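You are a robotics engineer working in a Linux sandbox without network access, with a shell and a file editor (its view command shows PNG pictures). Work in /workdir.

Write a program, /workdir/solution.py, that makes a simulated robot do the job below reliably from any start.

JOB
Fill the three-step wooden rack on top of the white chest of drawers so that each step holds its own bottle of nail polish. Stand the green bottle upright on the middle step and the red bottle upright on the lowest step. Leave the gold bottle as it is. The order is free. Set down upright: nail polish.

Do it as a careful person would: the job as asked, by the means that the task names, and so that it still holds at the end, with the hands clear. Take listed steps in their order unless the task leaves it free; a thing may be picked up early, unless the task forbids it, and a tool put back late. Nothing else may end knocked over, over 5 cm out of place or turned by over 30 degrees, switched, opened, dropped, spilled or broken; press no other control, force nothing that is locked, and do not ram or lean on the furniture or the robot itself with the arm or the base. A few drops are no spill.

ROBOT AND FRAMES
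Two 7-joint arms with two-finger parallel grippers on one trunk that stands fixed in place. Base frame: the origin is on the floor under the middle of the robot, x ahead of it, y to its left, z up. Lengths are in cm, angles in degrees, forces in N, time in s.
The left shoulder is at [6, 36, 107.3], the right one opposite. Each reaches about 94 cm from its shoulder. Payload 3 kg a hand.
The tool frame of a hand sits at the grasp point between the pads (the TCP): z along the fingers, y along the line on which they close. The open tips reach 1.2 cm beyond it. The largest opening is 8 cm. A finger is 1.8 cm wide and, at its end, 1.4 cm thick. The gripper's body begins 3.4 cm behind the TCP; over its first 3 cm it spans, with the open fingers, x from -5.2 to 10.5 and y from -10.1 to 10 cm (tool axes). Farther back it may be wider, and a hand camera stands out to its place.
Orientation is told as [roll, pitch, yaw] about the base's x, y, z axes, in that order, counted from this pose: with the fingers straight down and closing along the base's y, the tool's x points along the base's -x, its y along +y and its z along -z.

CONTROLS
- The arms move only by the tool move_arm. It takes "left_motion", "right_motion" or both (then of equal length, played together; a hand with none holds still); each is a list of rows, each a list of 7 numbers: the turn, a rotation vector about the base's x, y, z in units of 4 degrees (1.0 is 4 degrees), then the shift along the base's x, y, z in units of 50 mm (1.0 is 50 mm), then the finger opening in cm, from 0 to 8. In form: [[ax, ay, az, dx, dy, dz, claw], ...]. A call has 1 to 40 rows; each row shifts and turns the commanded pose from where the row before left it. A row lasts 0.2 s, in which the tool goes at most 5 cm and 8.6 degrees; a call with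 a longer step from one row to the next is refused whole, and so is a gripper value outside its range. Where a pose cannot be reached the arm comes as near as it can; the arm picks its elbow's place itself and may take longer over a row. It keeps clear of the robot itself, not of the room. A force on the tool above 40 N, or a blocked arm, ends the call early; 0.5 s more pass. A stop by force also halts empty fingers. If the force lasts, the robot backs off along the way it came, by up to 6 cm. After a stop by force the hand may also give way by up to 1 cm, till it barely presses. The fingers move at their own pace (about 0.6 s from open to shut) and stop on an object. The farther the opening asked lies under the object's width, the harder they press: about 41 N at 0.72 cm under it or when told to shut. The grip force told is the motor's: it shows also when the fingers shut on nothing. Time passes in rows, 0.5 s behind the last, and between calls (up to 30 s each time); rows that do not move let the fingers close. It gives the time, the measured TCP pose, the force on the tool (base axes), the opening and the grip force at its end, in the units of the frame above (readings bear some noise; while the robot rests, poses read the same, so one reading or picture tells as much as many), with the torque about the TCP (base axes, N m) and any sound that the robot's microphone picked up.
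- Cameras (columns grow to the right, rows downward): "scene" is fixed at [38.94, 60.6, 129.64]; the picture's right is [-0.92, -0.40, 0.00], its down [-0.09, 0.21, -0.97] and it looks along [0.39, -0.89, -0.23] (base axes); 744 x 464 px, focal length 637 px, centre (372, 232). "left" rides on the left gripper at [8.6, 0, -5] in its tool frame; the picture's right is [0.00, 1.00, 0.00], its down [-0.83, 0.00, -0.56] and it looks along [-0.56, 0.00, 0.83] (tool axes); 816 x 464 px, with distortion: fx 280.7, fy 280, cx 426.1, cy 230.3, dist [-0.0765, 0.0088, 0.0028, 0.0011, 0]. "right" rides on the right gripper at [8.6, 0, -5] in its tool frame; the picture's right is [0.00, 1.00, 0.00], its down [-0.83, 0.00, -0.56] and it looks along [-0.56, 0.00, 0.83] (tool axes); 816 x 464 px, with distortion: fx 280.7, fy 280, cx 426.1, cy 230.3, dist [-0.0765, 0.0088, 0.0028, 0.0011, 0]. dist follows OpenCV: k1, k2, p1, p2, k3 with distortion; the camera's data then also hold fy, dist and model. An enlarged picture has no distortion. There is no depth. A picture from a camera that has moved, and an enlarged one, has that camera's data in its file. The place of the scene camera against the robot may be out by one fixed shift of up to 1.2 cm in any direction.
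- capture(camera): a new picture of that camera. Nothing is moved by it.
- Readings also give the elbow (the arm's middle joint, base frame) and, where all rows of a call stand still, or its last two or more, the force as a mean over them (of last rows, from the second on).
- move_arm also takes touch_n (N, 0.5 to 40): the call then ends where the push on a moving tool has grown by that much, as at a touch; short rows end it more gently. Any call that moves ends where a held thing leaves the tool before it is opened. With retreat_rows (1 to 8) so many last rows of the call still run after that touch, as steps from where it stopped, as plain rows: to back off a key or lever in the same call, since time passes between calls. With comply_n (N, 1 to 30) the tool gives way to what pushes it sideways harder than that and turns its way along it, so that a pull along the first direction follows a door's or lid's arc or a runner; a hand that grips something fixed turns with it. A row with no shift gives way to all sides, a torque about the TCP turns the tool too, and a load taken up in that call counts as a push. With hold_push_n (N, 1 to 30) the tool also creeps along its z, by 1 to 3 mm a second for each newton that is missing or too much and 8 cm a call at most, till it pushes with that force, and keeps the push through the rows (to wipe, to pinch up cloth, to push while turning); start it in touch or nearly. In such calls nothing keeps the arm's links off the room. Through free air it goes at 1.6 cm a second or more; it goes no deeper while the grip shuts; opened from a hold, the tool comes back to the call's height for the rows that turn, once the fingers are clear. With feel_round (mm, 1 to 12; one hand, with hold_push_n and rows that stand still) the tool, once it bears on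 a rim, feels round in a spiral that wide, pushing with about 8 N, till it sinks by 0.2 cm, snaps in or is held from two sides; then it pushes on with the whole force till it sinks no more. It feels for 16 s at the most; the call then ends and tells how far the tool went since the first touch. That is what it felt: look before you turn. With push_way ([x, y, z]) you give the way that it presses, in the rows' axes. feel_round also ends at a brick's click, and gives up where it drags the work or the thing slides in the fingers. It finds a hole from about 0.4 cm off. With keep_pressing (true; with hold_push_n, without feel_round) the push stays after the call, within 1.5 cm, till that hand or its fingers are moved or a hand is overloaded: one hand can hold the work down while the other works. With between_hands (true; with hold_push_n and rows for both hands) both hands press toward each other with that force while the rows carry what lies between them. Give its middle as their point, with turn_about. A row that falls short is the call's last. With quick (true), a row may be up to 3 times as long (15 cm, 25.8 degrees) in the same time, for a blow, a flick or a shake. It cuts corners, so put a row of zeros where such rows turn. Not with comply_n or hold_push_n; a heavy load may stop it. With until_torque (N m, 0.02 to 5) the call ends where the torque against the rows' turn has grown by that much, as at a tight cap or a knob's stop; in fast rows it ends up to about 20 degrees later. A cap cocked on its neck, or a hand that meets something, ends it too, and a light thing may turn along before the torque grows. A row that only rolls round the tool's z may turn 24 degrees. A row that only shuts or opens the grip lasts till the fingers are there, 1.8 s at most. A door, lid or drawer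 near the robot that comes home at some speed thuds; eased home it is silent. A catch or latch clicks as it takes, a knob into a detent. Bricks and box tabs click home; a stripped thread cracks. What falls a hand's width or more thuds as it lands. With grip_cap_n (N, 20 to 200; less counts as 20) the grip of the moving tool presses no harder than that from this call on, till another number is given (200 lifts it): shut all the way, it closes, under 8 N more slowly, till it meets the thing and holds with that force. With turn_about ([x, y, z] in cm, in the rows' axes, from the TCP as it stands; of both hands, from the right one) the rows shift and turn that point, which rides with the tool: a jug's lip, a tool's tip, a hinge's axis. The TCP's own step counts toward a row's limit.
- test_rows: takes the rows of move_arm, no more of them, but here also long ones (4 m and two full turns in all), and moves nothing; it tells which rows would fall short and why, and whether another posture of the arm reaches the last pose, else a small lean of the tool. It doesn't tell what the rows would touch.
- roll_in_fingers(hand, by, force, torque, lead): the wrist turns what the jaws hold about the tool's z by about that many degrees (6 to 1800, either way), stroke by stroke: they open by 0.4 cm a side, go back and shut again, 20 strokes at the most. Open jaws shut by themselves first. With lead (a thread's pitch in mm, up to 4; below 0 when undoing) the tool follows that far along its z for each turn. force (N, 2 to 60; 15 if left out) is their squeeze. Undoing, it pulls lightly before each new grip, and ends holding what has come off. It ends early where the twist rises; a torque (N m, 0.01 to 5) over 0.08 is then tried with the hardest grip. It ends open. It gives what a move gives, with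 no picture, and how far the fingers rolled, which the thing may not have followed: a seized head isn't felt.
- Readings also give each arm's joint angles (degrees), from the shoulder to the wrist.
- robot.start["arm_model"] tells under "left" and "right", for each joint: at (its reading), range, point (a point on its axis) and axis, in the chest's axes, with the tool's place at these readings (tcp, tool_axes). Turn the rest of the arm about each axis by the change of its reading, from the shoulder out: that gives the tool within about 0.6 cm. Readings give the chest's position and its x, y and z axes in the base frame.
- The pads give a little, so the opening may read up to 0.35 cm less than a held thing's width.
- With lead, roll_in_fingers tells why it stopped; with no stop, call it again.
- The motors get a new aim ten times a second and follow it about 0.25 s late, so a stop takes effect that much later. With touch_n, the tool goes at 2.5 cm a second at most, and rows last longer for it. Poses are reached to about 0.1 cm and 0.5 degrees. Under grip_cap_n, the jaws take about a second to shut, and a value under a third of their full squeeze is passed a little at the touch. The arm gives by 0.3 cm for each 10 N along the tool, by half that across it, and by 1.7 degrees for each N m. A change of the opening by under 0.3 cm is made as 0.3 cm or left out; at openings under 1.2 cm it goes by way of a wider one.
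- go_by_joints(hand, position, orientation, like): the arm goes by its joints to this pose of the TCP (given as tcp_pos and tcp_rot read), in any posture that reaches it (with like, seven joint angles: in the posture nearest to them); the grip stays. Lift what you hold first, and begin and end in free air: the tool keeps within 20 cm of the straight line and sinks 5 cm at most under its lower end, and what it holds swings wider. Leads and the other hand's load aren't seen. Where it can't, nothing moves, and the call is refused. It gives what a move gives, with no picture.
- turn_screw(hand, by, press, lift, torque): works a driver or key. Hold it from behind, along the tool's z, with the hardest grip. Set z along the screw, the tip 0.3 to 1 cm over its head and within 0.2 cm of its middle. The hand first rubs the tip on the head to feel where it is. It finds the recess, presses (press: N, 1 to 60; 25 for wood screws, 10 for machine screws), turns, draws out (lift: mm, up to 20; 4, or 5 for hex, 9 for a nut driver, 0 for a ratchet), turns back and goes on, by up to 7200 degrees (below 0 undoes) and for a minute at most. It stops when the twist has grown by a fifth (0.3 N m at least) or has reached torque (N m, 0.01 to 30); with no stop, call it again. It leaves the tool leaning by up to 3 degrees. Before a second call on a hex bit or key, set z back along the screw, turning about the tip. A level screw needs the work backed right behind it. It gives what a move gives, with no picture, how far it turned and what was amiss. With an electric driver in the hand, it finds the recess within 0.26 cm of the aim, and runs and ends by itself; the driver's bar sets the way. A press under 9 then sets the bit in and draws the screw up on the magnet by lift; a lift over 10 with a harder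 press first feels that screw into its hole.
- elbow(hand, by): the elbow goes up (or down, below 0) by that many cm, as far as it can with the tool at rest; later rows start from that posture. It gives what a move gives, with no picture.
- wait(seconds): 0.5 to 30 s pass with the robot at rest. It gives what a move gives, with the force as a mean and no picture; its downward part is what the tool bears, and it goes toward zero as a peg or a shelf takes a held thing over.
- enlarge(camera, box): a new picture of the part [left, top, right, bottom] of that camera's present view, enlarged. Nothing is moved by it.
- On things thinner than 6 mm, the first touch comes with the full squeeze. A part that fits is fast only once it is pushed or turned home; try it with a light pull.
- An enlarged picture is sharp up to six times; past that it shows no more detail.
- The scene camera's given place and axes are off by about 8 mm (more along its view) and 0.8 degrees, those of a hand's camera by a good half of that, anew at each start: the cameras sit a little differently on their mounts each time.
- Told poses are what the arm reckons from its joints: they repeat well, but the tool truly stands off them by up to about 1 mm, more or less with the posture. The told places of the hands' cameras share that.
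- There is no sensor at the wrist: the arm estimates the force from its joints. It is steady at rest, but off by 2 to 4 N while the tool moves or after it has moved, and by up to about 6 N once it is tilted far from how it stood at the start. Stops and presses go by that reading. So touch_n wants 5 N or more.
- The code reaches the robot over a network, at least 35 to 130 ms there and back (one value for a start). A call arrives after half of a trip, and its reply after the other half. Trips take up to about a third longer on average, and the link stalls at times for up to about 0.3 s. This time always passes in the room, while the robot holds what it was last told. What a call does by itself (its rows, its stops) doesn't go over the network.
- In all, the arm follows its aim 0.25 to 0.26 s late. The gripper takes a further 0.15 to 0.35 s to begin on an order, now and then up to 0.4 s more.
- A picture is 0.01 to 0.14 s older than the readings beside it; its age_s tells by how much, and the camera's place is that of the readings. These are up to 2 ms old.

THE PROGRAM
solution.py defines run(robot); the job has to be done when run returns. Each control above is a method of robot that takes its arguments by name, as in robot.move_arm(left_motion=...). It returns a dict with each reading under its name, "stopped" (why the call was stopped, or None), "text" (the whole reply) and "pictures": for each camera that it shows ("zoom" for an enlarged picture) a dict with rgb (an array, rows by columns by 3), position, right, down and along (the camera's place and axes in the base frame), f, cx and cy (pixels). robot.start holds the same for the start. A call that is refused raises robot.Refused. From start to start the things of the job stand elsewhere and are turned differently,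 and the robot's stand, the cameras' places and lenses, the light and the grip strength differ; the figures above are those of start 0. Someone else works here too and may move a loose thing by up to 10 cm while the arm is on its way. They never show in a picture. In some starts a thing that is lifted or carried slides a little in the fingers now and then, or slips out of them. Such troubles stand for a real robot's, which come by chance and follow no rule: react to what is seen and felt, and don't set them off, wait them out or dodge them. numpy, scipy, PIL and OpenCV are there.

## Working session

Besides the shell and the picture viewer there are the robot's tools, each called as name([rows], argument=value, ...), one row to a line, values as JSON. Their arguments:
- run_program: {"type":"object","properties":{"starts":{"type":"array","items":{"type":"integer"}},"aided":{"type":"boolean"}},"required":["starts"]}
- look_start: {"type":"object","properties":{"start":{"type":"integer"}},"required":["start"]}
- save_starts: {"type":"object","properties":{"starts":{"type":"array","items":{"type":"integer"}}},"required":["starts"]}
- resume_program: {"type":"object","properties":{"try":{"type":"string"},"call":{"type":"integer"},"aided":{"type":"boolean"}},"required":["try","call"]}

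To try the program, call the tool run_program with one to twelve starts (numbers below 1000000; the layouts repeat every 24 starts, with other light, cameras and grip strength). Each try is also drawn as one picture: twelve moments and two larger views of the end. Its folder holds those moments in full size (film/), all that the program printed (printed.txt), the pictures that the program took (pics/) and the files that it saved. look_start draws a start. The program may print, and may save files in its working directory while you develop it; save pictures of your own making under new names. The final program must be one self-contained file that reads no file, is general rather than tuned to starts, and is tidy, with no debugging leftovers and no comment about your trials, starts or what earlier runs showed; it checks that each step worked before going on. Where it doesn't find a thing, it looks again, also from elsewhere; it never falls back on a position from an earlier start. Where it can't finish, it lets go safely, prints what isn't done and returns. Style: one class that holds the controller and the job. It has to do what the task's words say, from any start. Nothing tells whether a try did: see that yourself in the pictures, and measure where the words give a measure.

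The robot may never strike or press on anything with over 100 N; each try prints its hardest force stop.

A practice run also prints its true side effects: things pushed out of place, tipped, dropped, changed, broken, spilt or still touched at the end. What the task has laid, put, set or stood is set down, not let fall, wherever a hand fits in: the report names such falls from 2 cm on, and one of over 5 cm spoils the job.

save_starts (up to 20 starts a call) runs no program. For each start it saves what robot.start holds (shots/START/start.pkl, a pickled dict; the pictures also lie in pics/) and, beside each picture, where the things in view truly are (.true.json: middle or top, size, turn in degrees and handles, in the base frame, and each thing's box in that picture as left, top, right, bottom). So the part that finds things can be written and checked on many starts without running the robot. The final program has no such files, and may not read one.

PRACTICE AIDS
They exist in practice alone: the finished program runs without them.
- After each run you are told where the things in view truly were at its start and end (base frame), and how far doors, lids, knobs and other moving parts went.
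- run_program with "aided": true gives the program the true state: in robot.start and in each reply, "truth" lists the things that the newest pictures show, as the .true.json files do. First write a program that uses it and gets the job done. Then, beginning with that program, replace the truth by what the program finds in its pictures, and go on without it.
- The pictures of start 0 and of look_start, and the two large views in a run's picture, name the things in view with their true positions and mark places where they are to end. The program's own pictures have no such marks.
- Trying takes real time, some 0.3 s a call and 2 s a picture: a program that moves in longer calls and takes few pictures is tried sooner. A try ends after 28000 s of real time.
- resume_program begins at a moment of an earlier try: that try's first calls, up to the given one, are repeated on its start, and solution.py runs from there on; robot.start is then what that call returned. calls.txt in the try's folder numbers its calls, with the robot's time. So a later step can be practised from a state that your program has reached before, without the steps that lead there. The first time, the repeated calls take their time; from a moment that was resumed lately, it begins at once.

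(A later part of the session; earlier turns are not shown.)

View /workdir/pics/m_scene_0.png

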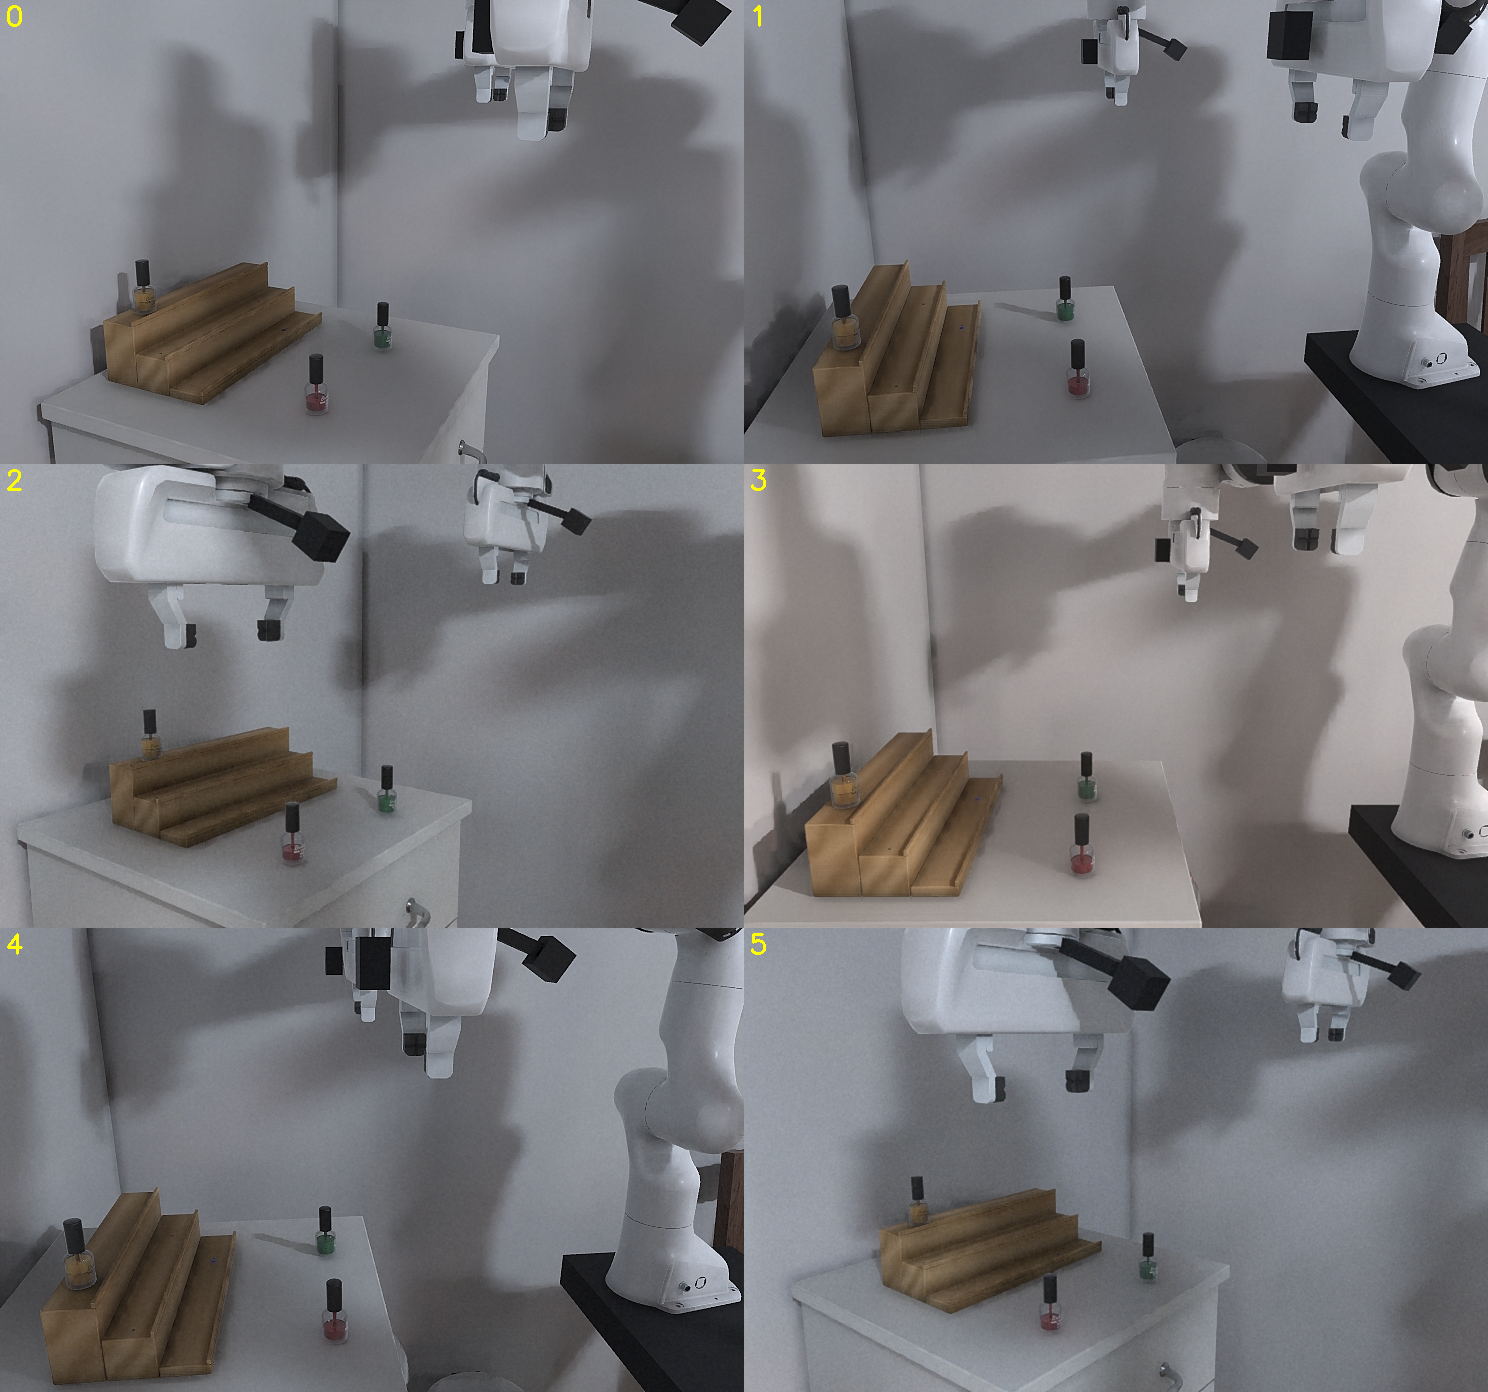

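View /workdir/pics/m_scene_1.png

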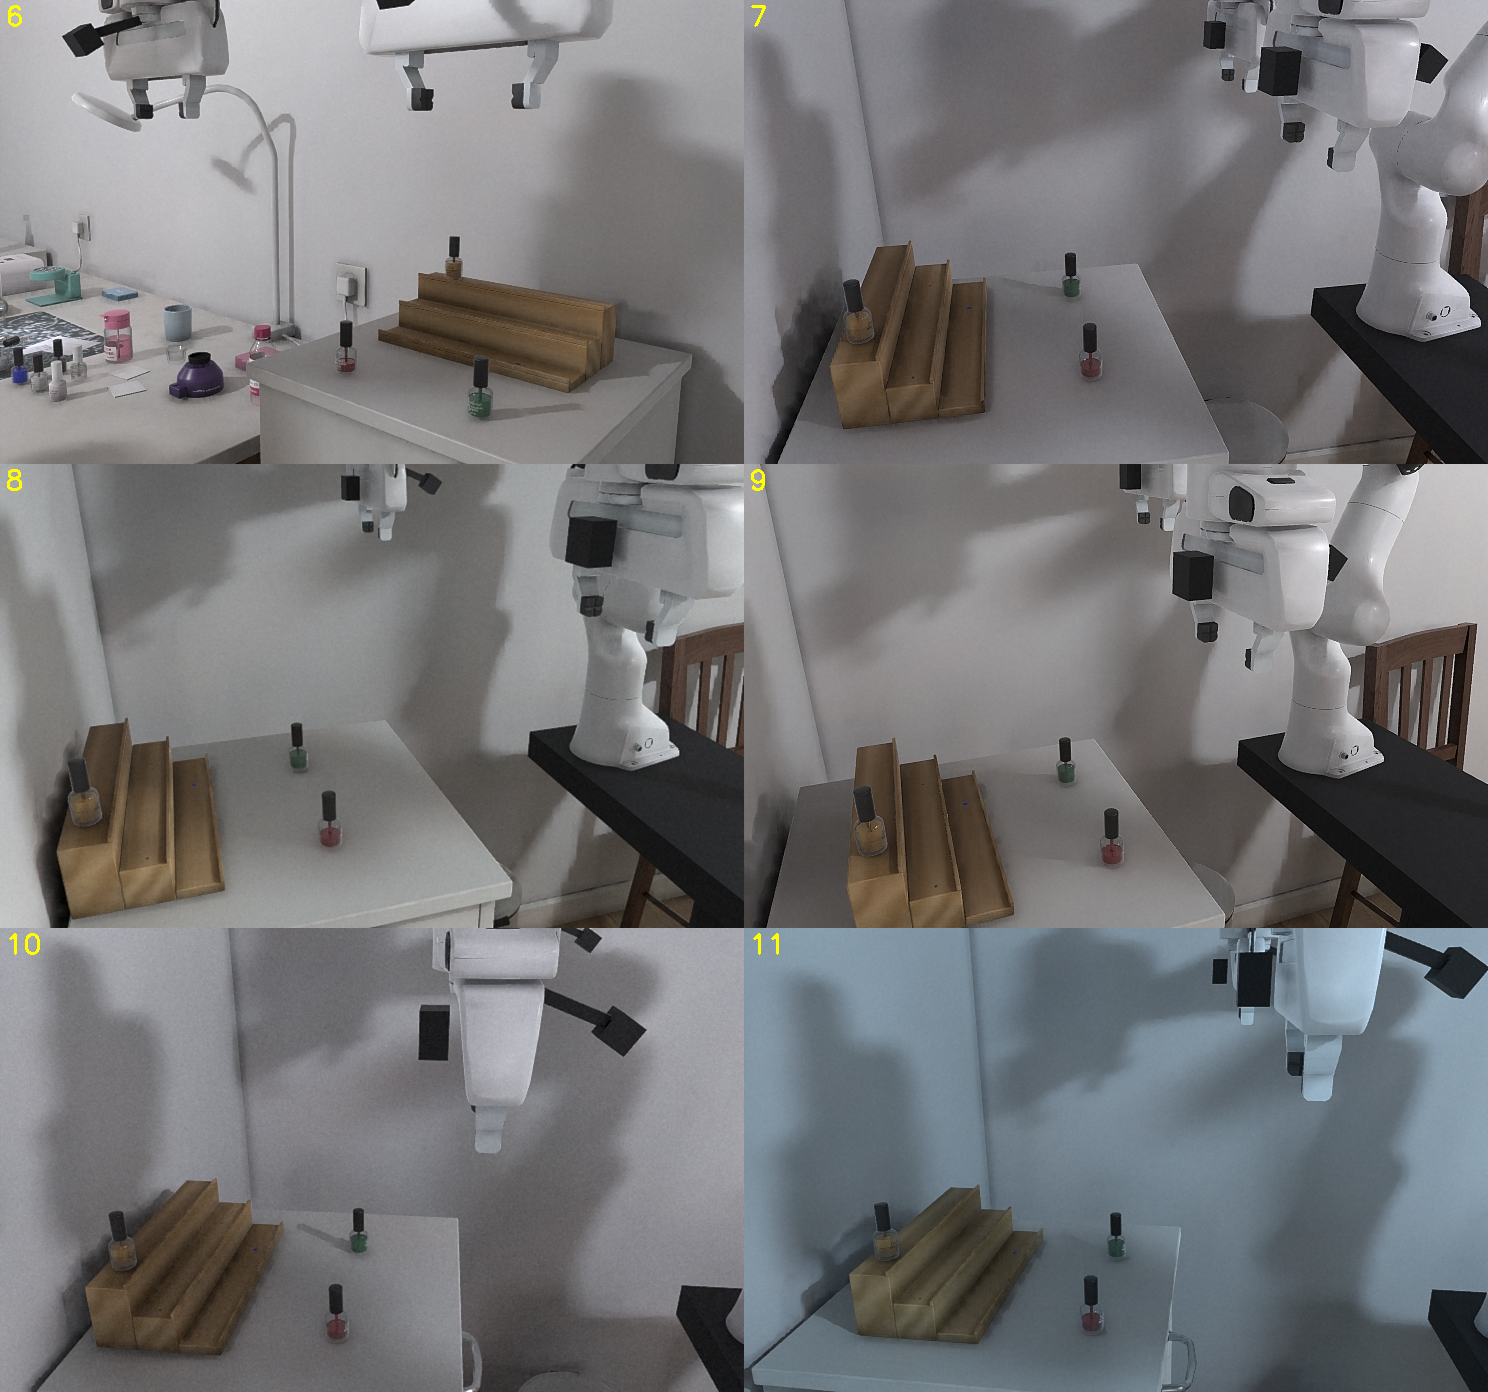

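View /workdir/pics/m_right_0.png

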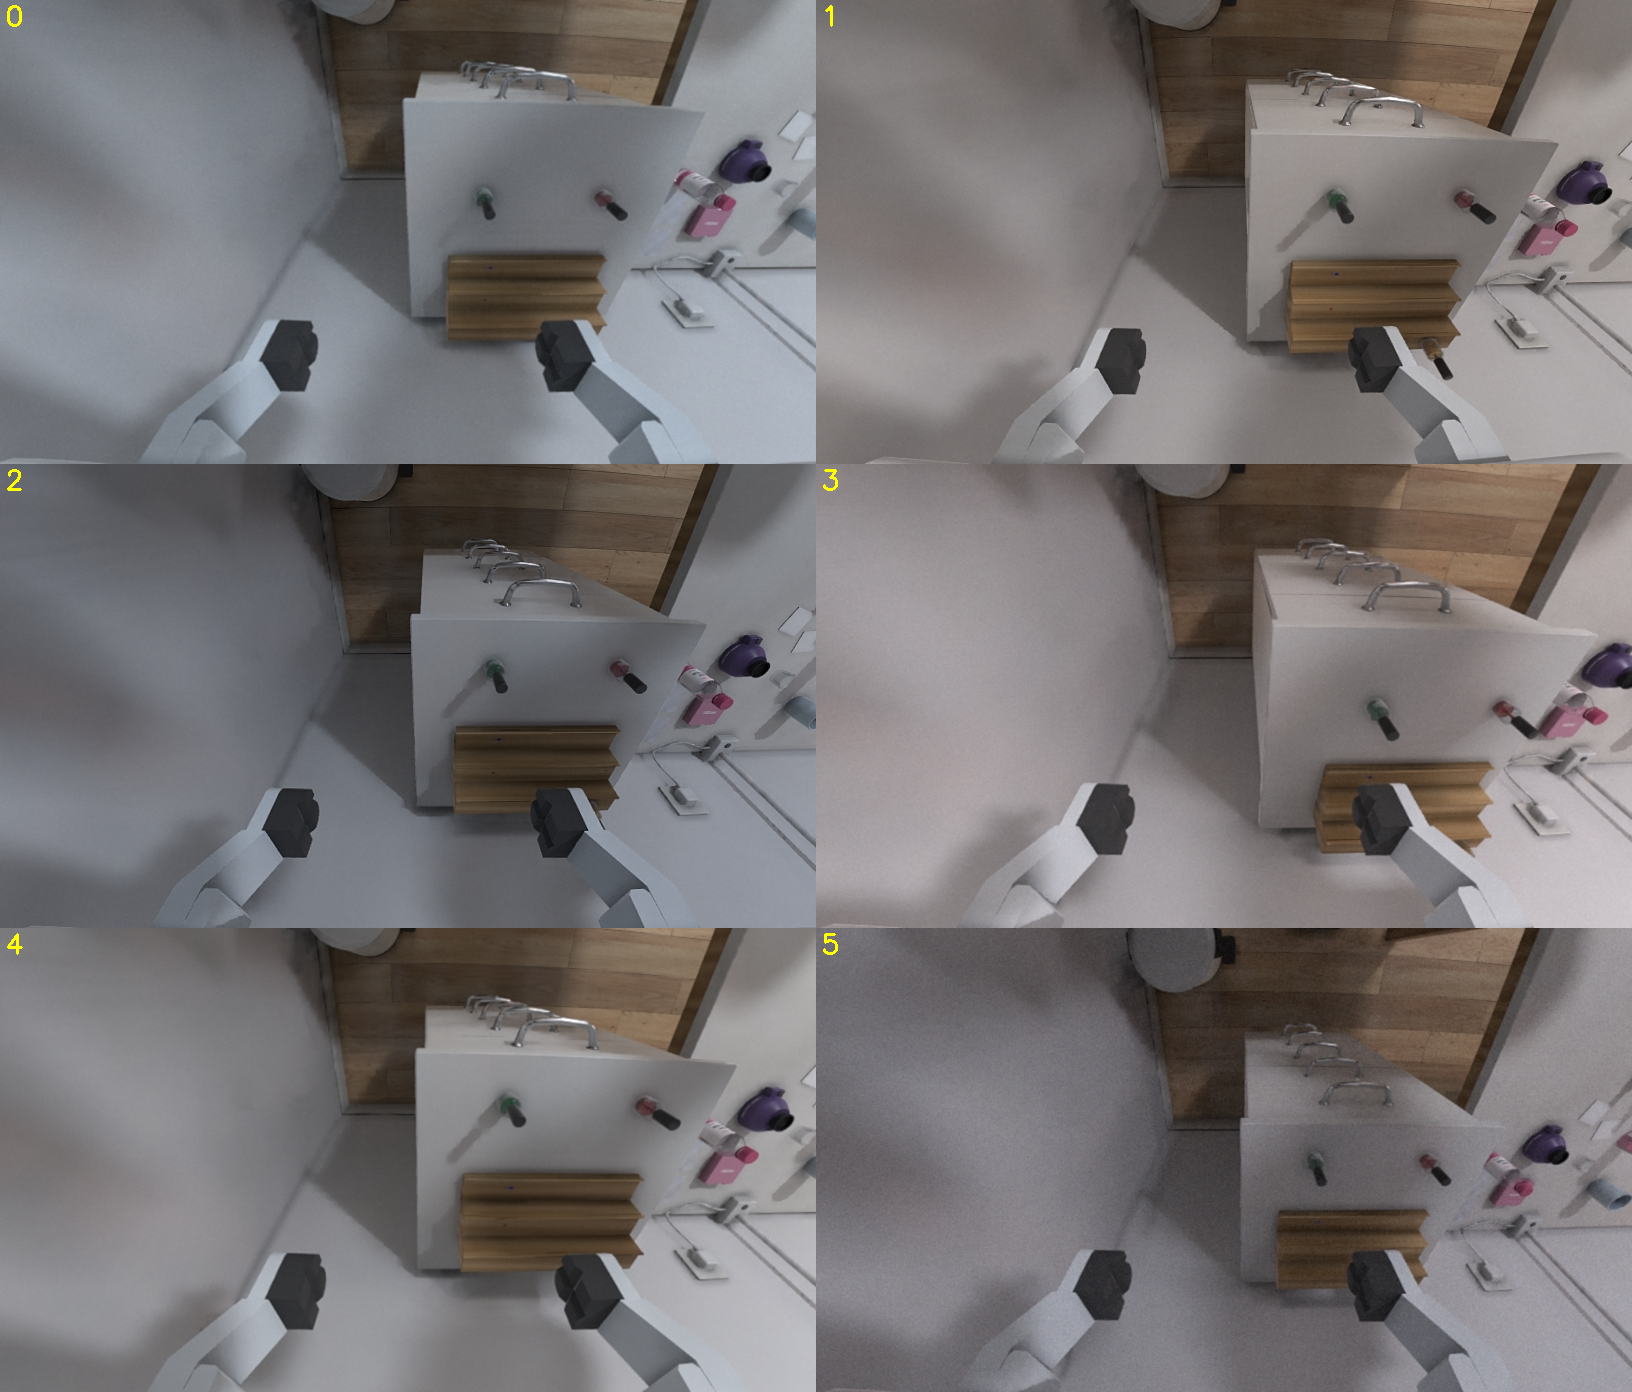

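```bash
mkdir -p /workdir/dev; cd /workdir/dev; cat > kin.py <<'E'
import numpy as np, pickle
from scipy.spatial.transform import Rotation as Rot
from scipy.optimize import least_squares
R0=np.diag([-1.,1,-1])
def rpy(r): return Rot.from_euler('xyz',r,degrees=True).as_matrix()@R0
def torpy(R): return Rot.from_matrix(R@R0).as_euler('xyz',degrees=True)
class Arm:
    def __init__(s,st,h):
        m=st['arm_model'][h]; C=np.array(st['chest axes']).T; c=np.array(st['chest position'])
        s.at=np.array(m['at']); s.rng=np.array(m['range'])
        s.pt=np.array(m['point'])@C.T+c; s.ax=np.array(m['axis'])@C.T; s.ax/=np.linalg.norm(s.ax,axis=1)[:,None]
        s.tcp=C@np.array(m['tcp'])+c; s.R=Rot.from_matrix(C@np.array(m['tool_axes']).T).as_matrix()
    def fk(s,q):
        R=np.eye(3); t=np.zeros(3); pts=[];axs=[]
        Rs=Rot.from_rotvec(s.ax*np.radians(q-s.at)[:,None]).as_matrix()
        for i in range(7):
            pts.append(R@s.pt[i]+t); axs.append(R@s.ax[i])
            t=t+R@(s.pt[i]-Rs[i]@s.pt[i]); R=R@Rs[i]
        return R@s.tcp+t,R@s.R,np.array(pts),np.array(axs)
    def ik(s,p,R,q0,w=0.002):
        def f(q):
            a,b,_,_=s.fk(q)
            return np.r_[a-p,Rot.from_matrix(b@R.T).as_rotvec()*30,w*(q-q0)]
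        r=least_squares(f,np.clip(q0,s.rng[:,0]+1,s.rng[:,1]-1),bounds=(s.rng[:,0],s.rng[:,1]))
        return r.x,np.linalg.norm(r.fun[:6])
if __name__=='__main__':
    np.set_printoptions(precision=1,suppress=True,linewidth=160)
    st=pickle.load(open('../shots/0/start.pkl','rb'))
    A=Arm(st,'right')
    print(A.fk(np.zeros(7)))
    for p in ([95.4,-15,102],[92.7,-18,102],[90.4,-3,98.5],[72.5,-20,97.3],[64.4,-25,97.3],[75,5,97.3],[70,8,97.3]):
        for th in (0,30,45,55,65):
            o=[]
            for ps in (0,15):
                q,e=A.ik(np.array(p),rpy([0,th,180+ps]),np.array([15,50,0,60,0,20,-175.]))
                o.append(f'{q} e={e:.2f} wz={A.fk(q)[2][4][2]:.1f}')
            print(p,th,*o)
E
python3 kin.py
```

```text
(array([ -2.8, -36. , 198. ]), array([[ 1.,  0., -0.],
       [-0.,  1., -0.],
       [ 0.,  0.,  1.]]), array([[  6. , -36. , 107.3],
       [  6. , -36. , 107.3],
       [  6. , -36. , 138.9],
       [ 14.2, -36. , 138.9],
       [  6. , -36. , 177.3],
       [  6. , -36. , 177.3],
       [ -2.8, -36. , 188. ]]), array([[ 0.,  0.,  1.],
       [ 0.,  1.,  0.],
       [ 0., -0.,  1.],
       [ 0.,  1.,  0.],
       [ 0., -0.,  1.],
       [ 0.,  1.,  0.],
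       [-0., -0.,  1.]]))
[95.4, -15, 102] 0 [  13.2   65.8    0.    26.8   -0.    76.4 -166.8] e=10.22 wz=119.2 [  13.2   65.8    0.1   26.8   -0.1   76.4 -181.8] e=10.22 wz=119.2
[95.4, -15, 102] 30 [  16.6   69.4   -8.1   26.8   -0.2   52.9 -164.3] e=2.35 wz=114.8 [  12.8   69.4    1.2   26.8   -0.1   52.  -182.1] e=2.14 wz=114.8
[95.4, -15, 102] 45 [  18.9   64.7  -11.4   41.8   -4.6   30.7 -158.9] e=0.00 wz=110.8 [  12.1   63.     2.2   44.8   -0.2   27.3 -182.6] e=0.00 wz=110.4
[95.4, -15, 102] 55 [  24.    62.4  -20.5   53.2   -3.1   13.4 -154.2] e=0.00 wz=107.4 [  11.1   60.7    3.8   54.6   -1.4    9.8 -182.6] e=0.00 wz=106.7
[95.4, -15, 102] 65 [  30.6   66.5  -33.5   56.5    6.3    0.3 -152.4] e=0.00 wz=103.7 [  10.1   62.8    5.2   56.7   -4.2   -4.3 -181.1] e=0.00 wz=102.8
[92.7, -18, 102] 0 [  11.7   65.1    0.1   26.8   -0.1   79.9 -168.3] e=7.56 wz=120.1 [  11.7   65.1    0.1   26.8   -0.1   79.9 -183.2] e=7.56 wz=120.1
[92.7, -18, 102] 30 [  15.2   60.1   -5.8   42.5   -2.3   48.3 -165.3] e=0.00 wz=115.7 [  10.7   59.     1.8   44.5    0.5   46.6 -184.1] e=0.00 wz=115.5
[92.7, -18, 102] 45 [  20.6   52.1  -13.3   65.1   -3.4   19.9 -160.8] e=0.00 wz=110.8 [   8.7   51.3    4.5   66.    -0.1   17.9 -184.9] e=0.00 wz=110.4
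[92.7, -18, 102] 55 [  26.7   53.5  -22.4   70.9    1.     4.8 -159.1] e=0.00 wz=107.1 [   6.6   51.6    7.3   71.5   -2.9    2.4 -184. ] e=0.00 wz=106.7
[92.7, -18, 102] 65 [  32.6   58.3  -30.7   72.4   13.4   -7.9 -163.7] e=0.00 wz=103.1 [   5.5   54.3    8.    72.7   -8.1  -11.5 -179.9] e=0.00 wz=102.8
[90.4, -3, 98.5] 0 [  21.3   68.     0.1   26.8   -0.1   75.8 -158.6] e=8.80 wz=116.5 [  21.3   68.     0.1   26.8   -0.1   75.8 -173.6] e=8.80 wz=116.5
[90.4, -3, 98.5] 30 [  26.7   71.9  -12.8   26.8   -0.4   53.1 -154.3] e=1.34 wz=112.0 [  23.    71.8   -3.8   26.8   -0.3   51.  -172.2] e=0.84 wz=111.8
[90.4, -3, 98.5] 45 [  31.9   63.3  -18.9   50.1   -7.8   27.5 -145. ] e=0.00 wz=108.0 [  24.5   60.4   -5.5   54.7   -3.9   20.5 -168.1] e=0.00 wz=107.1
[90.4, -3, 98.5] 55 [  39.8   64.4  -32.7   58.2   -3.7   13.1 -139.2] e=0.00 wz=104.9 [  27.9   60.4  -11.4   60.9   -1.6    4.7 -166.2] e=0.00 wz=103.4
[90.4, -3, 98.5] 65 [  48.2   72.1  -49.4   61.2    9.9    2.3 -137.4] e=0.00 wz=101.4 [  31.9   64.1  -17.9   61.8    7.    -8.5 -168.7] e=0.00 wz=99.4
[72.5, -20, 97.3] 0 [  15.2   29.    -1.9   92.4    1.1   58.7 -167.1] e=0.00 wz=118.0 [  13.2   29.     0.5   92.4   -0.3   58.7 -181.3] e=0.00 wz=118.0
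[72.5, -20, 97.3] 30 [  27.1   21.   -14.3  117.2  -10.2   13.5 -155.7] e=0.00 wz=111.2 [  11.1   20.4    2.5  117.9    0.2   11.7 -182. ] e=0.00 wz=110.8
[72.5, -20, 97.3] 45 [  48.7   26.8  -33.5  123.5   13.7   -8.9 -170.6] e=0.00 wz=105.8 [   9.8   22.4    2.8  124.4   -5.4  -11.8 -177.4] e=0.00 wz=105.7
[72.5, -20, 97.3] 55 [ -13.3   23.9   25.7  111.7 -123.5   17.2  -57.8] e=0.01 wz=113.0 [  12.6   25.9   -0.4  126.3   -5.1  -27.3 -176.9] e=0.00 wz=102.0
[72.5, -20, 97.3] 65 [  65.1   44.9  -55.2  126.1    0.2  -33.  -140.3] e=0.81 wz=100.6 [   4.4   28.3    9.7  124.9   -0.   -33.  -185. ] e=2.82 wz=100.9
[64.4, -25, 97.3] 0 [  13.3   14.1   -2.8  115.2    0.9   50.7 -169.9] e=0.00 wz=118.0 [  11.7   14.1   -1.1  115.2    0.3   50.7 -184.6] e=0.00 wz=118.0
[64.4, -25, 97.3] 30 [  22.1    8.2  -13.4  135.6  -21.9    7.3 -149.6] e=0.00 wz=111.4 [   6.3    8.     5.5  136.5   10.2    5.6 -193.4] e=0.00 wz=111.0
[64.4, -25, 97.3] 45 [  -7.6   11.1   11.8  126.  -112.2    4.8  -66.5] e=0.01 wz=114.4 [   2.4   11.8    3.8  141.9  -17.8  -19.  -170. ] e=0.00 wz=105.8
[64.4, -25, 97.3] 55 [ -22.    11.    30.4  127.1 -140.7   15.3  -38.4] e=0.01 wz=114.8 [ -16.9   17.2   27.2  143.9   -0.4  -33.  -189.3] e=0.52 wz=102.6
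[64.4, -25, 97.3] 65 [  77.1   35.   -65.2  142.8    0.   -33.  -144.9] e=3.88 wz=103.0 [ -34.3   20.4   44.4  142.5   -0.1  -33.  -195.6] e=5.03 wz=103.6
[75, 5, 97.3] 0 [  30.7   66.7    0.    27.    -0.    86.  -149.3] e=0.28 wz=117.9 [  30.6   66.7    0.4   27.    -0.3   86.  -164.2] e=0.28 wz=117.9
[75, 5, 97.3] 30 [  44.1   41.6  -15.3   82.1  -12.1   32.8 -136.4] e=0.00 wz=112.0 [  36.9   39.6   -7.    85.5   -9.4   26.7 -155.1] e=0.00 wz=111.2
[75, 5, 97.3] 45 [  64.2   46.8  -40.1   91.4   -4.7   13.7 -132.3] e=0.00 wz=107.7 [  52.3   41.7  -25.5   94.7   -2.1    4.2 -153.8] e=0.00 wz=106.4
[75, 5, 97.3] 55 [  75.9   57.5  -54.2   94.6   13.8    3.6 -138.2] e=0.00 wz=103.8 [  60.6   47.   -33.3   97.    16.3   -9.  -164.7] e=0.00 wz=102.2
[75, 5, 97.3] 65 [ 43.5  40.  -14.5  87.4 -98.   24.4 -57.4] e=0.00 wz=110.3 [  58.2   50.6  -27.1   94.7   33.7  -22.6 -181.7] e=0.00 wz=98.1
[70, 8, 97.3] 0 [  34.1   50.8    0.7   55.5   -0.6   73.7 -145.3] e=0.00 wz=118.0 [  33.1   50.8    2.7   55.5   -2.2   73.7 -159.7] e=0.00 wz=118.0
[70, 8, 97.3] 30 [  49.7   37.2  -16.4   89.2  -16.    31.7 -129.5] e=0.00 wz=112.4 [  42.8   35.3   -9.1   92.8  -12.9   24.8 -148. ] e=0.00 wz=111.5
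[70, 8, 97.3] 45 [  74.9   45.6  -46.2   97.7   -3.4   13.6 -128.6] e=0.00 wz=108.1 [  64.3   39.9  -33.6  101.3    0.1    3.  -150. ] e=0.00 wz=106.6
[70, 8, 97.3] 55 [  86.1   57.8  -59.1  100.4   16.     4.7 -135.4] e=0.00 wz=104.0 [ 39.2  35.6  -9.3  92.5 -93.5  10.3 -72.4] e=0.01 wz=111.4
[70, 8, 97.3] 65 [ 44.5  35.4  -8.5  94.  -99.9  31.5 -55.6] e=0.00 wz=110.6 [  67.5   49.3  -30.3   99.3   43.5  -23.8 -185.9] e=0.00 wz=98.1
```

```bash
cd /workdir; cat > dev/base.py <<'E'
import numpy as np, pickle, time
from scipy.spatial.transform import Rotation as Rot
from scipy.optimize import least_squares
R0=np.diag([-1.,1,-1])
def rpy(r): return Rot.from_euler('xyz',r,degrees=True).as_matrix()@R0
def torpy(R): return Rot.from_matrix(R@R0).as_euler('xyz',degrees=True)
class Arm:
    def __init__(s,st,h):
        m=st['arm_model'][h]; C=np.array(st['chest axes']).T; c=np.array(st['chest position'])
        s.at=np.array(m['at']); s.rng=np.array(m['range'])
        s.pt=np.array(m['point'])@C.T+c; s.ax=np.array(m['axis'])@C.T; s.ax/=np.linalg.norm(s.ax,axis=1)[:,None]
        s.tcp=C@np.array(m['tcp'])+c; s.R=Rot.from_matrix(C@np.array(m['tool_axes']).T).as_matrix()
    def fk(s,q):
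        R=np.eye(3); t=np.zeros(3); pts=[];axs=[]
        Rs=Rot.from_rotvec(s.ax*np.radians(q-s.at)[:,None]).as_matrix()
        for i in range(7):
            pts.append(R@s.pt[i]+t); axs.append(R@s.ax[i])
            t=t+R@(s.pt[i]-Rs[i]@s.pt[i]); R=R@Rs[i]
        return R@s.tcp+t,R@s.R,np.array(pts),np.array(axs)
    def ik(s,p,R,q0,w=0.002):
        def f(q):
            a,b,_,_=s.fk(q)
            return np.r_[a-p,Rot.from_matrix(b@R.T).as_rotvec()*30,w*(q-q0)]
        r=least_squares(f,np.clip(q0,s.rng[:,0]+1,s.rng[:,1]-1),bounds=(s.rng[:,0],s.rng[:,1]))
        return r.x,np.linalg.norm(r.fun[:6])
class Dev:
    def __init__(s,robot,h='right'):
        s.r=robot; s.h=h; s.last=robot.start; s.claw=8; s.n=0; s.log=[]
    def keep(s,rep,tag):
        if s.h+'_tcp_pos' in rep: s.last=rep
        s.log.append((tag,dict(rep)))
        h=s.h
        print(tag,rep.get('time'),rep.get(h+'_tcp_pos'),rep.get(h+'_tcp_rot'),'F',rep.get(h+'_force'),'w',rep.get(h+'_grip_width'),rep.get(h+'_grasp_force'),'q',rep.get(h+'_joint angles'),rep.get('stopped'),list(rep.get('pictures',{})))
        return rep
    def save(s): pickle.dump([('start',dict(s.r.start))]+s.log,open('log.pkl','wb'))
    def pose(s): return np.array(s.last[s.h+'_tcp_pos']),rpy(s.last[s.h+'_tcp_rot'])
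    def go(s,p,R=None,claw=None,step=3,tag='go',pad=0,**kw):
        p0,Q=s.pose()
        if R is None: R=Q
        if claw is not None: s.claw=claw
        d=np.array(p)-p0; rv=Rot.from_matrix(R@Q.T).as_rotvec(degrees=True)
        n=int(max(1,np.ceil(np.linalg.norm(d)/step),np.ceil(np.linalg.norm(rv)/7)))
        rows=[[*map(float,rv/n/4),*map(float,d/n/5),s.claw]]*n+[[0,0,0,0,0,0,s.claw]]*pad
        return s.keep(s.r.move_arm(**{s.h+'_motion':rows},**kw),tag)
E
cat dev/base.py > solution.py; cat >> solution.py <<'E'
def run(robot):
    d=Dev(robot); st=robot.start
    T=st['truth']; print(T)
    A=Arm(st,'right')
    b=min([t for t in T if t['name']=='nail polish bottle'],key=lambda t:t['centre'][1])
    m=[t for t in T if 'middle' in t['name']][0]
    bx,by=b['centre'][:2]; z=92
    R=rpy([0,45,190])
    p=np.array([bx+3,by+5,118])
    q,e=A.ik(p,R,np.array([15,30,0,100,0,10,-175.]))
    print(q,e)
    r=d.keep(robot.go_by_joints(hand='right',position=list(map(float,p)),orientation=[0,45,-170],like=list(map(float,q))),'joints'); print(r['text'])
    r=d.keep(robot.capture(camera='right'),'cap'); print(r['text'])
    r=d.keep(robot.enlarge(camera='right',box=[226,0,626,230]),'zoom'); print(r['text']); print({k:(v if k!='rgb' else v.shape) for k,v in r['pictures']['zoom'].items()})
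    g=np.array([bx,by,z+5.4])
    r=d.go(g-R[:,2]*6,R); print(r['text'])
    d.keep(robot.enlarge(camera='right',box=[276,100,576,400]),'zoom')
    d.go(g,R,step=2)
    d.keep(robot.enlarge(camera='right',box=[276,100,576,400]),'zoom')
    r=d.go(g,R,claw=0,pad=3); print(r['text'])
    d.keep(robot.enlarge(camera='right',box=[326,200,526,400]),'zoom')
    r=d.go(g+[0,0,2],R); print(r['truth'])
    r=d.go(g+[0,0,7],R); print(r['truth'])
    t=np.array(m['top'])+[0,-7,5.4]
    r=d.go(t+[0,0,2.3],R); print(r['truth'])
    d.keep(robot.enlarge(camera='right',box=[226,100,626,400]),'zoom')
    r=d.go(t+[0,0,-0.5],R,step=0.3,touch_n=5); print(r['text']);print(r['truth'])
    r=d.go(d.pose()[0],R,claw=4,pad=2)
    r=d.go(d.pose()[0]-R[:,2]*8,R); print(r['truth'])
    d.save()
E
```

```text
(no output)
```

run_program(starts=[0], aided=true)

```text
start 0: the program ran to its end; ended at 21 s after 16 calls; force stops 0; side effects: none; picture: runs/002_start0/film.png
truly, at the start (base frame, cm): nail polish bottle middle [72.5, -20.0, 94.3], turned -90.0 degrees; polish rack middle step top [92.7, -10.0, 96.7], turned -90.0 degrees; nail polish bottle middle [72.5, 0.0, 94.3], turned -90.0 degrees; polish rack front step top [87.7, -10.0, 93.2], turned -90.0 degrees; polish brush cap middle [72.5, -20.0, 95.8], turned -90.0 degrees; polish brush cap middle [72.5, 0.0, 95.8], turned -90.0 degrees
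truly, at the end (base frame, cm): nail polish bottle middle [92.6, -16.8, 99.0], turned -90.0 degrees; polish rack middle step top [92.7, -10.0, 96.7], turned -90.0 degrees; nail polish bottle middle [72.5, 0.0, 94.3], turned -90.0 degrees; polish rack front step top [87.7, -10.0, 93.2], turned -90.0 degrees; polish brush cap middle [92.6, -16.8, 100.5], turned -90.0 degrees; polish rack middle [92.5, -10.0, 96.4], turned -90.0 degrees; polish brush cap middle [97.7, 0.0, 104.0], turned -90.0 degrees; nail polish bottle middle [97.7, 0.0, 102.5], turned -90.0 degrees; polish brush cap middle [72.5, 0.0, 95.8], turned -90.0 degrees; top craft chest drawer middle [74.1, -10.0, 79.7], slid to 0.0 (shut 0.0, open 34.3)
truly, parts that move: top craft chest drawer slides from 0 (shut) to 343 (open) mm: 0 at the start, 0 to 0 on the way, 0 at the end; second craft chest drawer slides from 0 (shut) to 343 (open) mm: 0 at the start, 0 to 0 on the way, 0 at the end
.0, 15.0, 8.8], 'yaw': -90.0, 'tilt': 0, 'foot_top_z': [92.0, 100.8]}, {'name': 'nail polish bottle', 'centre': [97.7, 0.0, 102.5], 'size': [2.8, 2.8, 4.7], 'yaw': -90.0, 'tilt': 0, 'foot_top_z': [100.2, 104.9]}, {'name': 'polish brush cap', 'centre': [97.7, 0.0, 104.0], 'size': [1.6, 1.6, 6.1], 'yaw': -90.0, 'tilt': 0, 'foot_top_z': [100.9, 107.0]}, {'name': 'polish brush cap', 'centre': [72.5, 0.0, 95.8], 'size': [1.6, 1.6, 6.1], 'yaw': -90.0, 'tilt': 0, 'foot_top_z': [92.7, 98.8]}, {'name': 'top craft chest drawer', 'centre': [74.1, -10.0, 79.7], 'handles': [[55.2, -10.0, 81.3]], 'moves': 'slides', 'axis': [-1.0, 0.0, 0.0], 'now': 0.0, 'shut_open': [0.0, 34.3]}, {'name': 'second craft chest drawer', 'centre': [74.1, -10.0, 63.2], 'handles': [[55.2, -10.0, 64.8]], 'moves': 'slides', 'axis': [-1.0, 0.0, 0.0], 'now':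 0.0, 'shut_open': [0.0, 34.3]}]
go 19.2 [92.66, -16.91, 102.13] [-0.1, 45.2, -170.2] F [1.9, -2.0, -0.3] w 3.98 0.0 q [5.1, 52.3, 10.5, 64.5, -21.6, 19.4, -164.1] None []
go 20.6 [87.05, -17.97, 107.71] [0.1, 45.0, -169.7] F [2.0, -1.6, -1.3] w 3.98 0.1 q [2.1, 35.8, 12.0, 84.4, -22.4, 16.2, -162.2] None []
[{'name': 'nail polish bottle', 'centre': [92.6, -16.8, 99.0], 'size': [2.8, 2.8, 4.7], 'yaw': -90.0, 'tilt': 0, 'foot_top_z': [96.7, 101.4]}, {'name': 'polish rack middle step', 'top': [92.7, -10.0, 96.7], 'size': [28.0, 4.2], 'yaw': -90.0}, {'name': 'nail polish bottle', 'centre': [72.5, 0.0, 94.3], 'size': [2.8, 2.8, 4.7], 'yaw': -90.0, 'tilt': 0, 'foot_top_z': [92.0, 96.7]}, {'name': 'polish rack front step', 'top': [87.7, -10.0, 93.2], 'size': [28.0, 4.2], 'yaw': -90.0}, {'name': 'polish brush cap', 'centre': [92.6, -16.8, 100.5], 'size': [1.6, 1.6, 6.1], 'yaw': -90.0, 'tilt': 0, 'foot_top_z': [97.4, 103.5]}, {'name': 'polish rack', 'centre': [92.5, -10.0, 96.4], 'size': [30.0, 15.0, 8.8], 'yaw': -90.0, 'tilt': 0, 'foot_top_z': [92.0, 100.8]}, {'name': 'polish brush cap', 'centre': [97.7, 0.0, 104.0], 'size': [1.6, 1.6, 6.1], 'yaw': -90.0, 'tilt': 0, 'foot_top_z': [100.9, 107.0]}, {'name': 'nail polish bottle', 'centre': [97.7, 0.0, 102.5], 'size': [2.8, 2.8, 4.7], 'yaw': -90.0, 'tilt': 0, 'foot_top_z': [100.2, 104.9]}, {'name': 'polish brush cap', 'centre': [72.5, 0.0, 95.8], 'size': [1.6, 1.6, 6.1], 'yaw': -90.0, 'tilt': 0, 'foot_top_z': [92.7, 98.8]}, {'name': 'top craft chest drawer', 'centre': [74.1, -10.0, 79.7], 'handles': [[55.2, -10.0, 81.3]], 'moves': 'slides', 'axis': [-1.0, 0.0, 0.0], 'now': 0.0, 'shut_open': [0.0, 34.3]}]
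```

```bash
cd /workdir; ls runs/002_start0 runs/002_start0/pics runs/002_start0/film | head -70 | tr '\n' ' '; cat runs/002_start0/calls.txt | cut -c1-150; grep -v "^\[{" runs/002_start0/printed.txt | grep -v "^left_\|^right_\|^chest" | cut -c1-420
```

```text
runs/002_start0: calls.txt film film.png log.pkl pics printed.txt solution.py  runs/002_start0/film: 00_0s.png 01_0s.png 02_5s.png 03_5s.png 04_5s.png 05_11s.png 06_11s.png 07_18s.png 08_18s.png 09_18s.png 10_21s.png 11_21s.png  runs/002_start0/pics: 000_left.json 000_left.png 000_right.json 000_right.png 000_scene.json 000_scene.png 002_right.json 002_right.png 003_zoom.json 003_zoom.png 006_zoom.json 006_zoom.png 008_zoom.json 008_zoom.png 011_zoom.json 011_zoom.png 015_zoom.json 015_zoom.png 1 4.8 s go_by_joints
2 5.0 s capture
3 5.1 s enlarge
4 7.2 s move_arm
5 7.3 s enlarge
6 8.7 s move_arm
7 8.8 s enlarge
8 10.8 s move_arm
9 10.9 s enlarge
10 11.8 s move_arm
11 13.0 s move_arm
12 15.2 s move_arm
13 15.3 s enlarge
14 18.0 s move_arm
15 19.2 s move_arm
16 20.6 s move_arm
[  20.52999575   10.61827203   -4.17867784  106.48549927  -12.57182276
   18.56210611 -162.98450695] 0.000622304322124215
joints 4.8 [75.51, -15.01, 117.98] [-0.1, 44.9, -169.9] F [2.1, -2.2, -0.4] w 8.01 0.1 q [18.3, 10.6, -1.8, 106.4, -13.0, 18.7, -163.0] None []
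time: 4.8
cap None None None F None w None None q None None ['right']
taken
zoom None None None F None w None None q None None ['zoom']
1.78 times; it has an f, cx and cy of its own
{'position': array([ 77.99, -14.6 , 127.63]), 'right': array([ 0.1761, -0.9844, -0.0025]), 'down': array([-0.9676, -0.1726, -0.1843]), 'along': array([ 0.181 ,  0.0349, -0.9829]), 'f': 500.0, 'cx': 410.1, 'cy': 459.5, 'age_s': 0.029, 'rgb': (459, 816, 3)}
go 7.2 [68.28, -20.75, 101.76] [-0.2, 45.0, -170.0] F [3.4, -2.0, -1.5] w 8.01 0.0 q [31.4, 12.4, -23.7, 130.8, -34.3, -8.9, -143.8] None []
time: 7.2
right joints allow a turn about the tool's z of: [360.0, -100.0]
zoom None None None F None w None None q None None ['zoom']
go 8.7 [72.46, -19.99, 97.35] [0.3, 45.1, -170.1] F [2.2, -1.2, -1.1] w 8.01 0.1 q [28.6, 23.6, -21.4, 122.2, -33.1, -11.6, -142.3] None []
zoom None None None F None w None None q None None ['zoom']
go 10.8 [72.56, -20.01, 97.45] [0.1, 45.0, -169.7] F [3.2, -1.2, -0.3] w 1.58 41.1 q [26.0, 23.4, -18.8, 121.9, -34.0, -11.3, -142.5] None []
time: 10.8
right joints allow a turn about the tool's z of: [360.0, -110.0]
zoom None None None F None w None None q None None ['zoom']
go 11.8 [72.45, -19.96, 99.36] [0.1, 44.9, -170.2] F [2.2, -2.3, -1.6] w 1.58 41.2 q [24.2, 20.6, -16.6, 122.1, -34.7, -8.6, -142.4] None []
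go 13.0 [72.47, -20.03, 104.37] [0.0, 45.4, -169.8] F [2.3, -1.8, -2.2] w 1.58 41.0 q [12.1, 14.6, -3.0, 122.0, -32.7, -2.3, -147.5] None []
go 15.2 [92.76, -17.06, 104.29] [-0.1, 44.5, -170.2] F [1.8, -2.0, -1.0] w 1.56 40.6 q [4.7, 51.1, 11.4, 63.1, -20.6, 22.6, -165.6] None []
zoom None None None F None w None None q None None ['zoom']
go 18.0 [92.66, -16.9, 102.14] [-0.1, 45.2, -170.2] F [2.0, -1.6, 0.2] w 1.56 41.2 q [5.1, 52.3, 10.5, 64.5, -21.6, 19.4, -164.1] stopped in row 9 (right hand): the force on the tool changed by as much as was asked; the commanded pose now lies on the row's line, as far along as the tool got []
time: 18.0
right joints allow a turn about the tool's z of: [320.0, -50.0]
stopped in row 9 (right hand): the force on the tool changed by as much as was asked; the commanded pose now lies on the row's line, as far along as the tool got
go 19.2 [92.66, -16.91, 102.13] [-0.1, 45.2, -170.2] F [1.9, -2.0, -0.3] w 3.98 0.0 q [5.1, 52.3, 10.5, 64.5, -21.6, 19.4, -164.1] None []
go 20.6 [87.05, -17.97, 107.71] [0.1, 45.0, -169.7] F [2.0, -1.6, -1.3] w 3.98 0.1 q [2.1, 35.8, 12.0, 84.4, -22.4, 16.2, -162.2] None []
```

View /workdir/runs/002_start0/film.png

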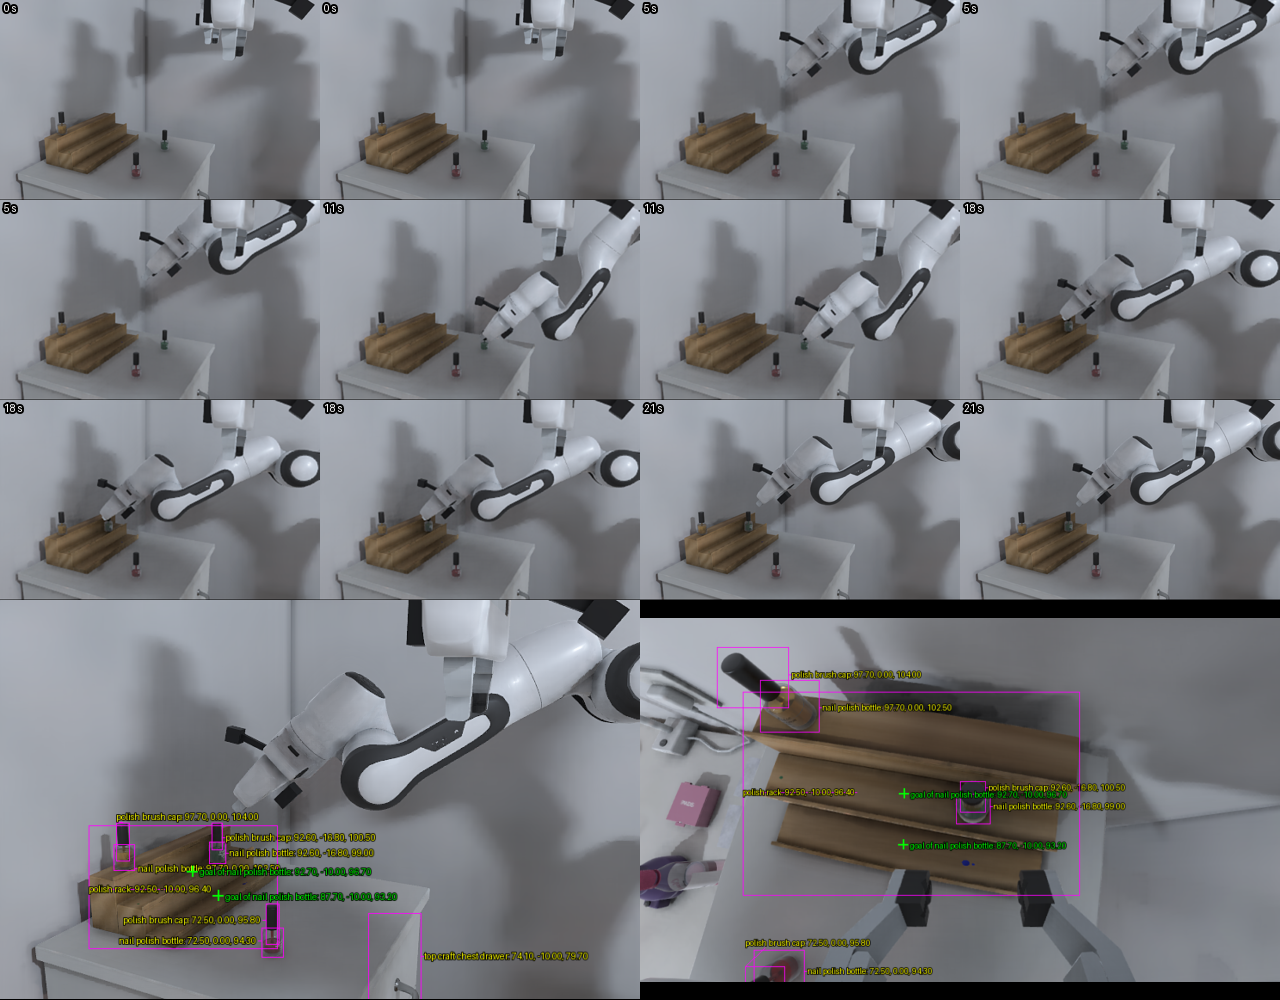

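```bash
cd /workdir; cat > dev/mont.py <<'E'
import sys,cv2,numpy as np
def mont(ims,cols,out,w=None,labels=None):
    ims=[cv2.imread(i) if isinstance(i,str) else i for i in ims]
    W=w or max(i.shape[1] for i in ims)
    H=int(W*0.6) if w else max(i.shape[0] for i in ims)
    o=[]
    for k,i in enumerate(ims):
        s=min(W/i.shape[1],H/i.shape[0]) if w else 1
        if s!=1: i=cv2.resize(i,None,fx=s,fy=s,interpolation=cv2.INTER_AREA if s<1 else cv2.INTER_CUBIC)[:H,:W]
        c=np.zeros((H,W,3),np.uint8); c[:i.shape[0],:i.shape[1]]=i
        if labels: cv2.putText(c,str(labels[k]),(4,16),0,0.5,(0,255,255),1)
        o.append(c)
    while len(o)%cols: o.append(o[0]*0)
    cv2.imwrite(out,np.vstack([np.hstack(o[i:i+cols]) for i in range(0,len(o),cols)]))
if __name__=='__main__':
    mont(sys.argv[4:],int(sys.argv[2]),sys.argv[1],int(sys.argv[3]) or None,[a.split('/')[-1] for a in sys.argv[4:]])
E
python3 dev/mont.py pics/a.png 2 0 runs/002_start0/pics/0{02,03,06,08,11,15}*.png; cat runs/002_start0/pics/0{06,11}*.json
```

```text
{"position": [70.74, -20.34, 111.38], "right": [0.1755, -0.9845, -0.0028], "down": [-0.9676, -0.1719, -0.1851], "along": [0.1818, 0.0352, -0.9827], "f": 408.8, "cx": 408.7, "cy": 199.4, "age_s": 0.049}{"position": [74.99, -19.54, 107.1], "right": [0.1779, -0.9841, 0.0005], "down": [-0.9667, -0.1749, -0.1869], "along": [0.1839, 0.0328, -0.9824], "f": 622.9, "cx": 408.8, "cy": 68.5, "age_s": 0.023}
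```

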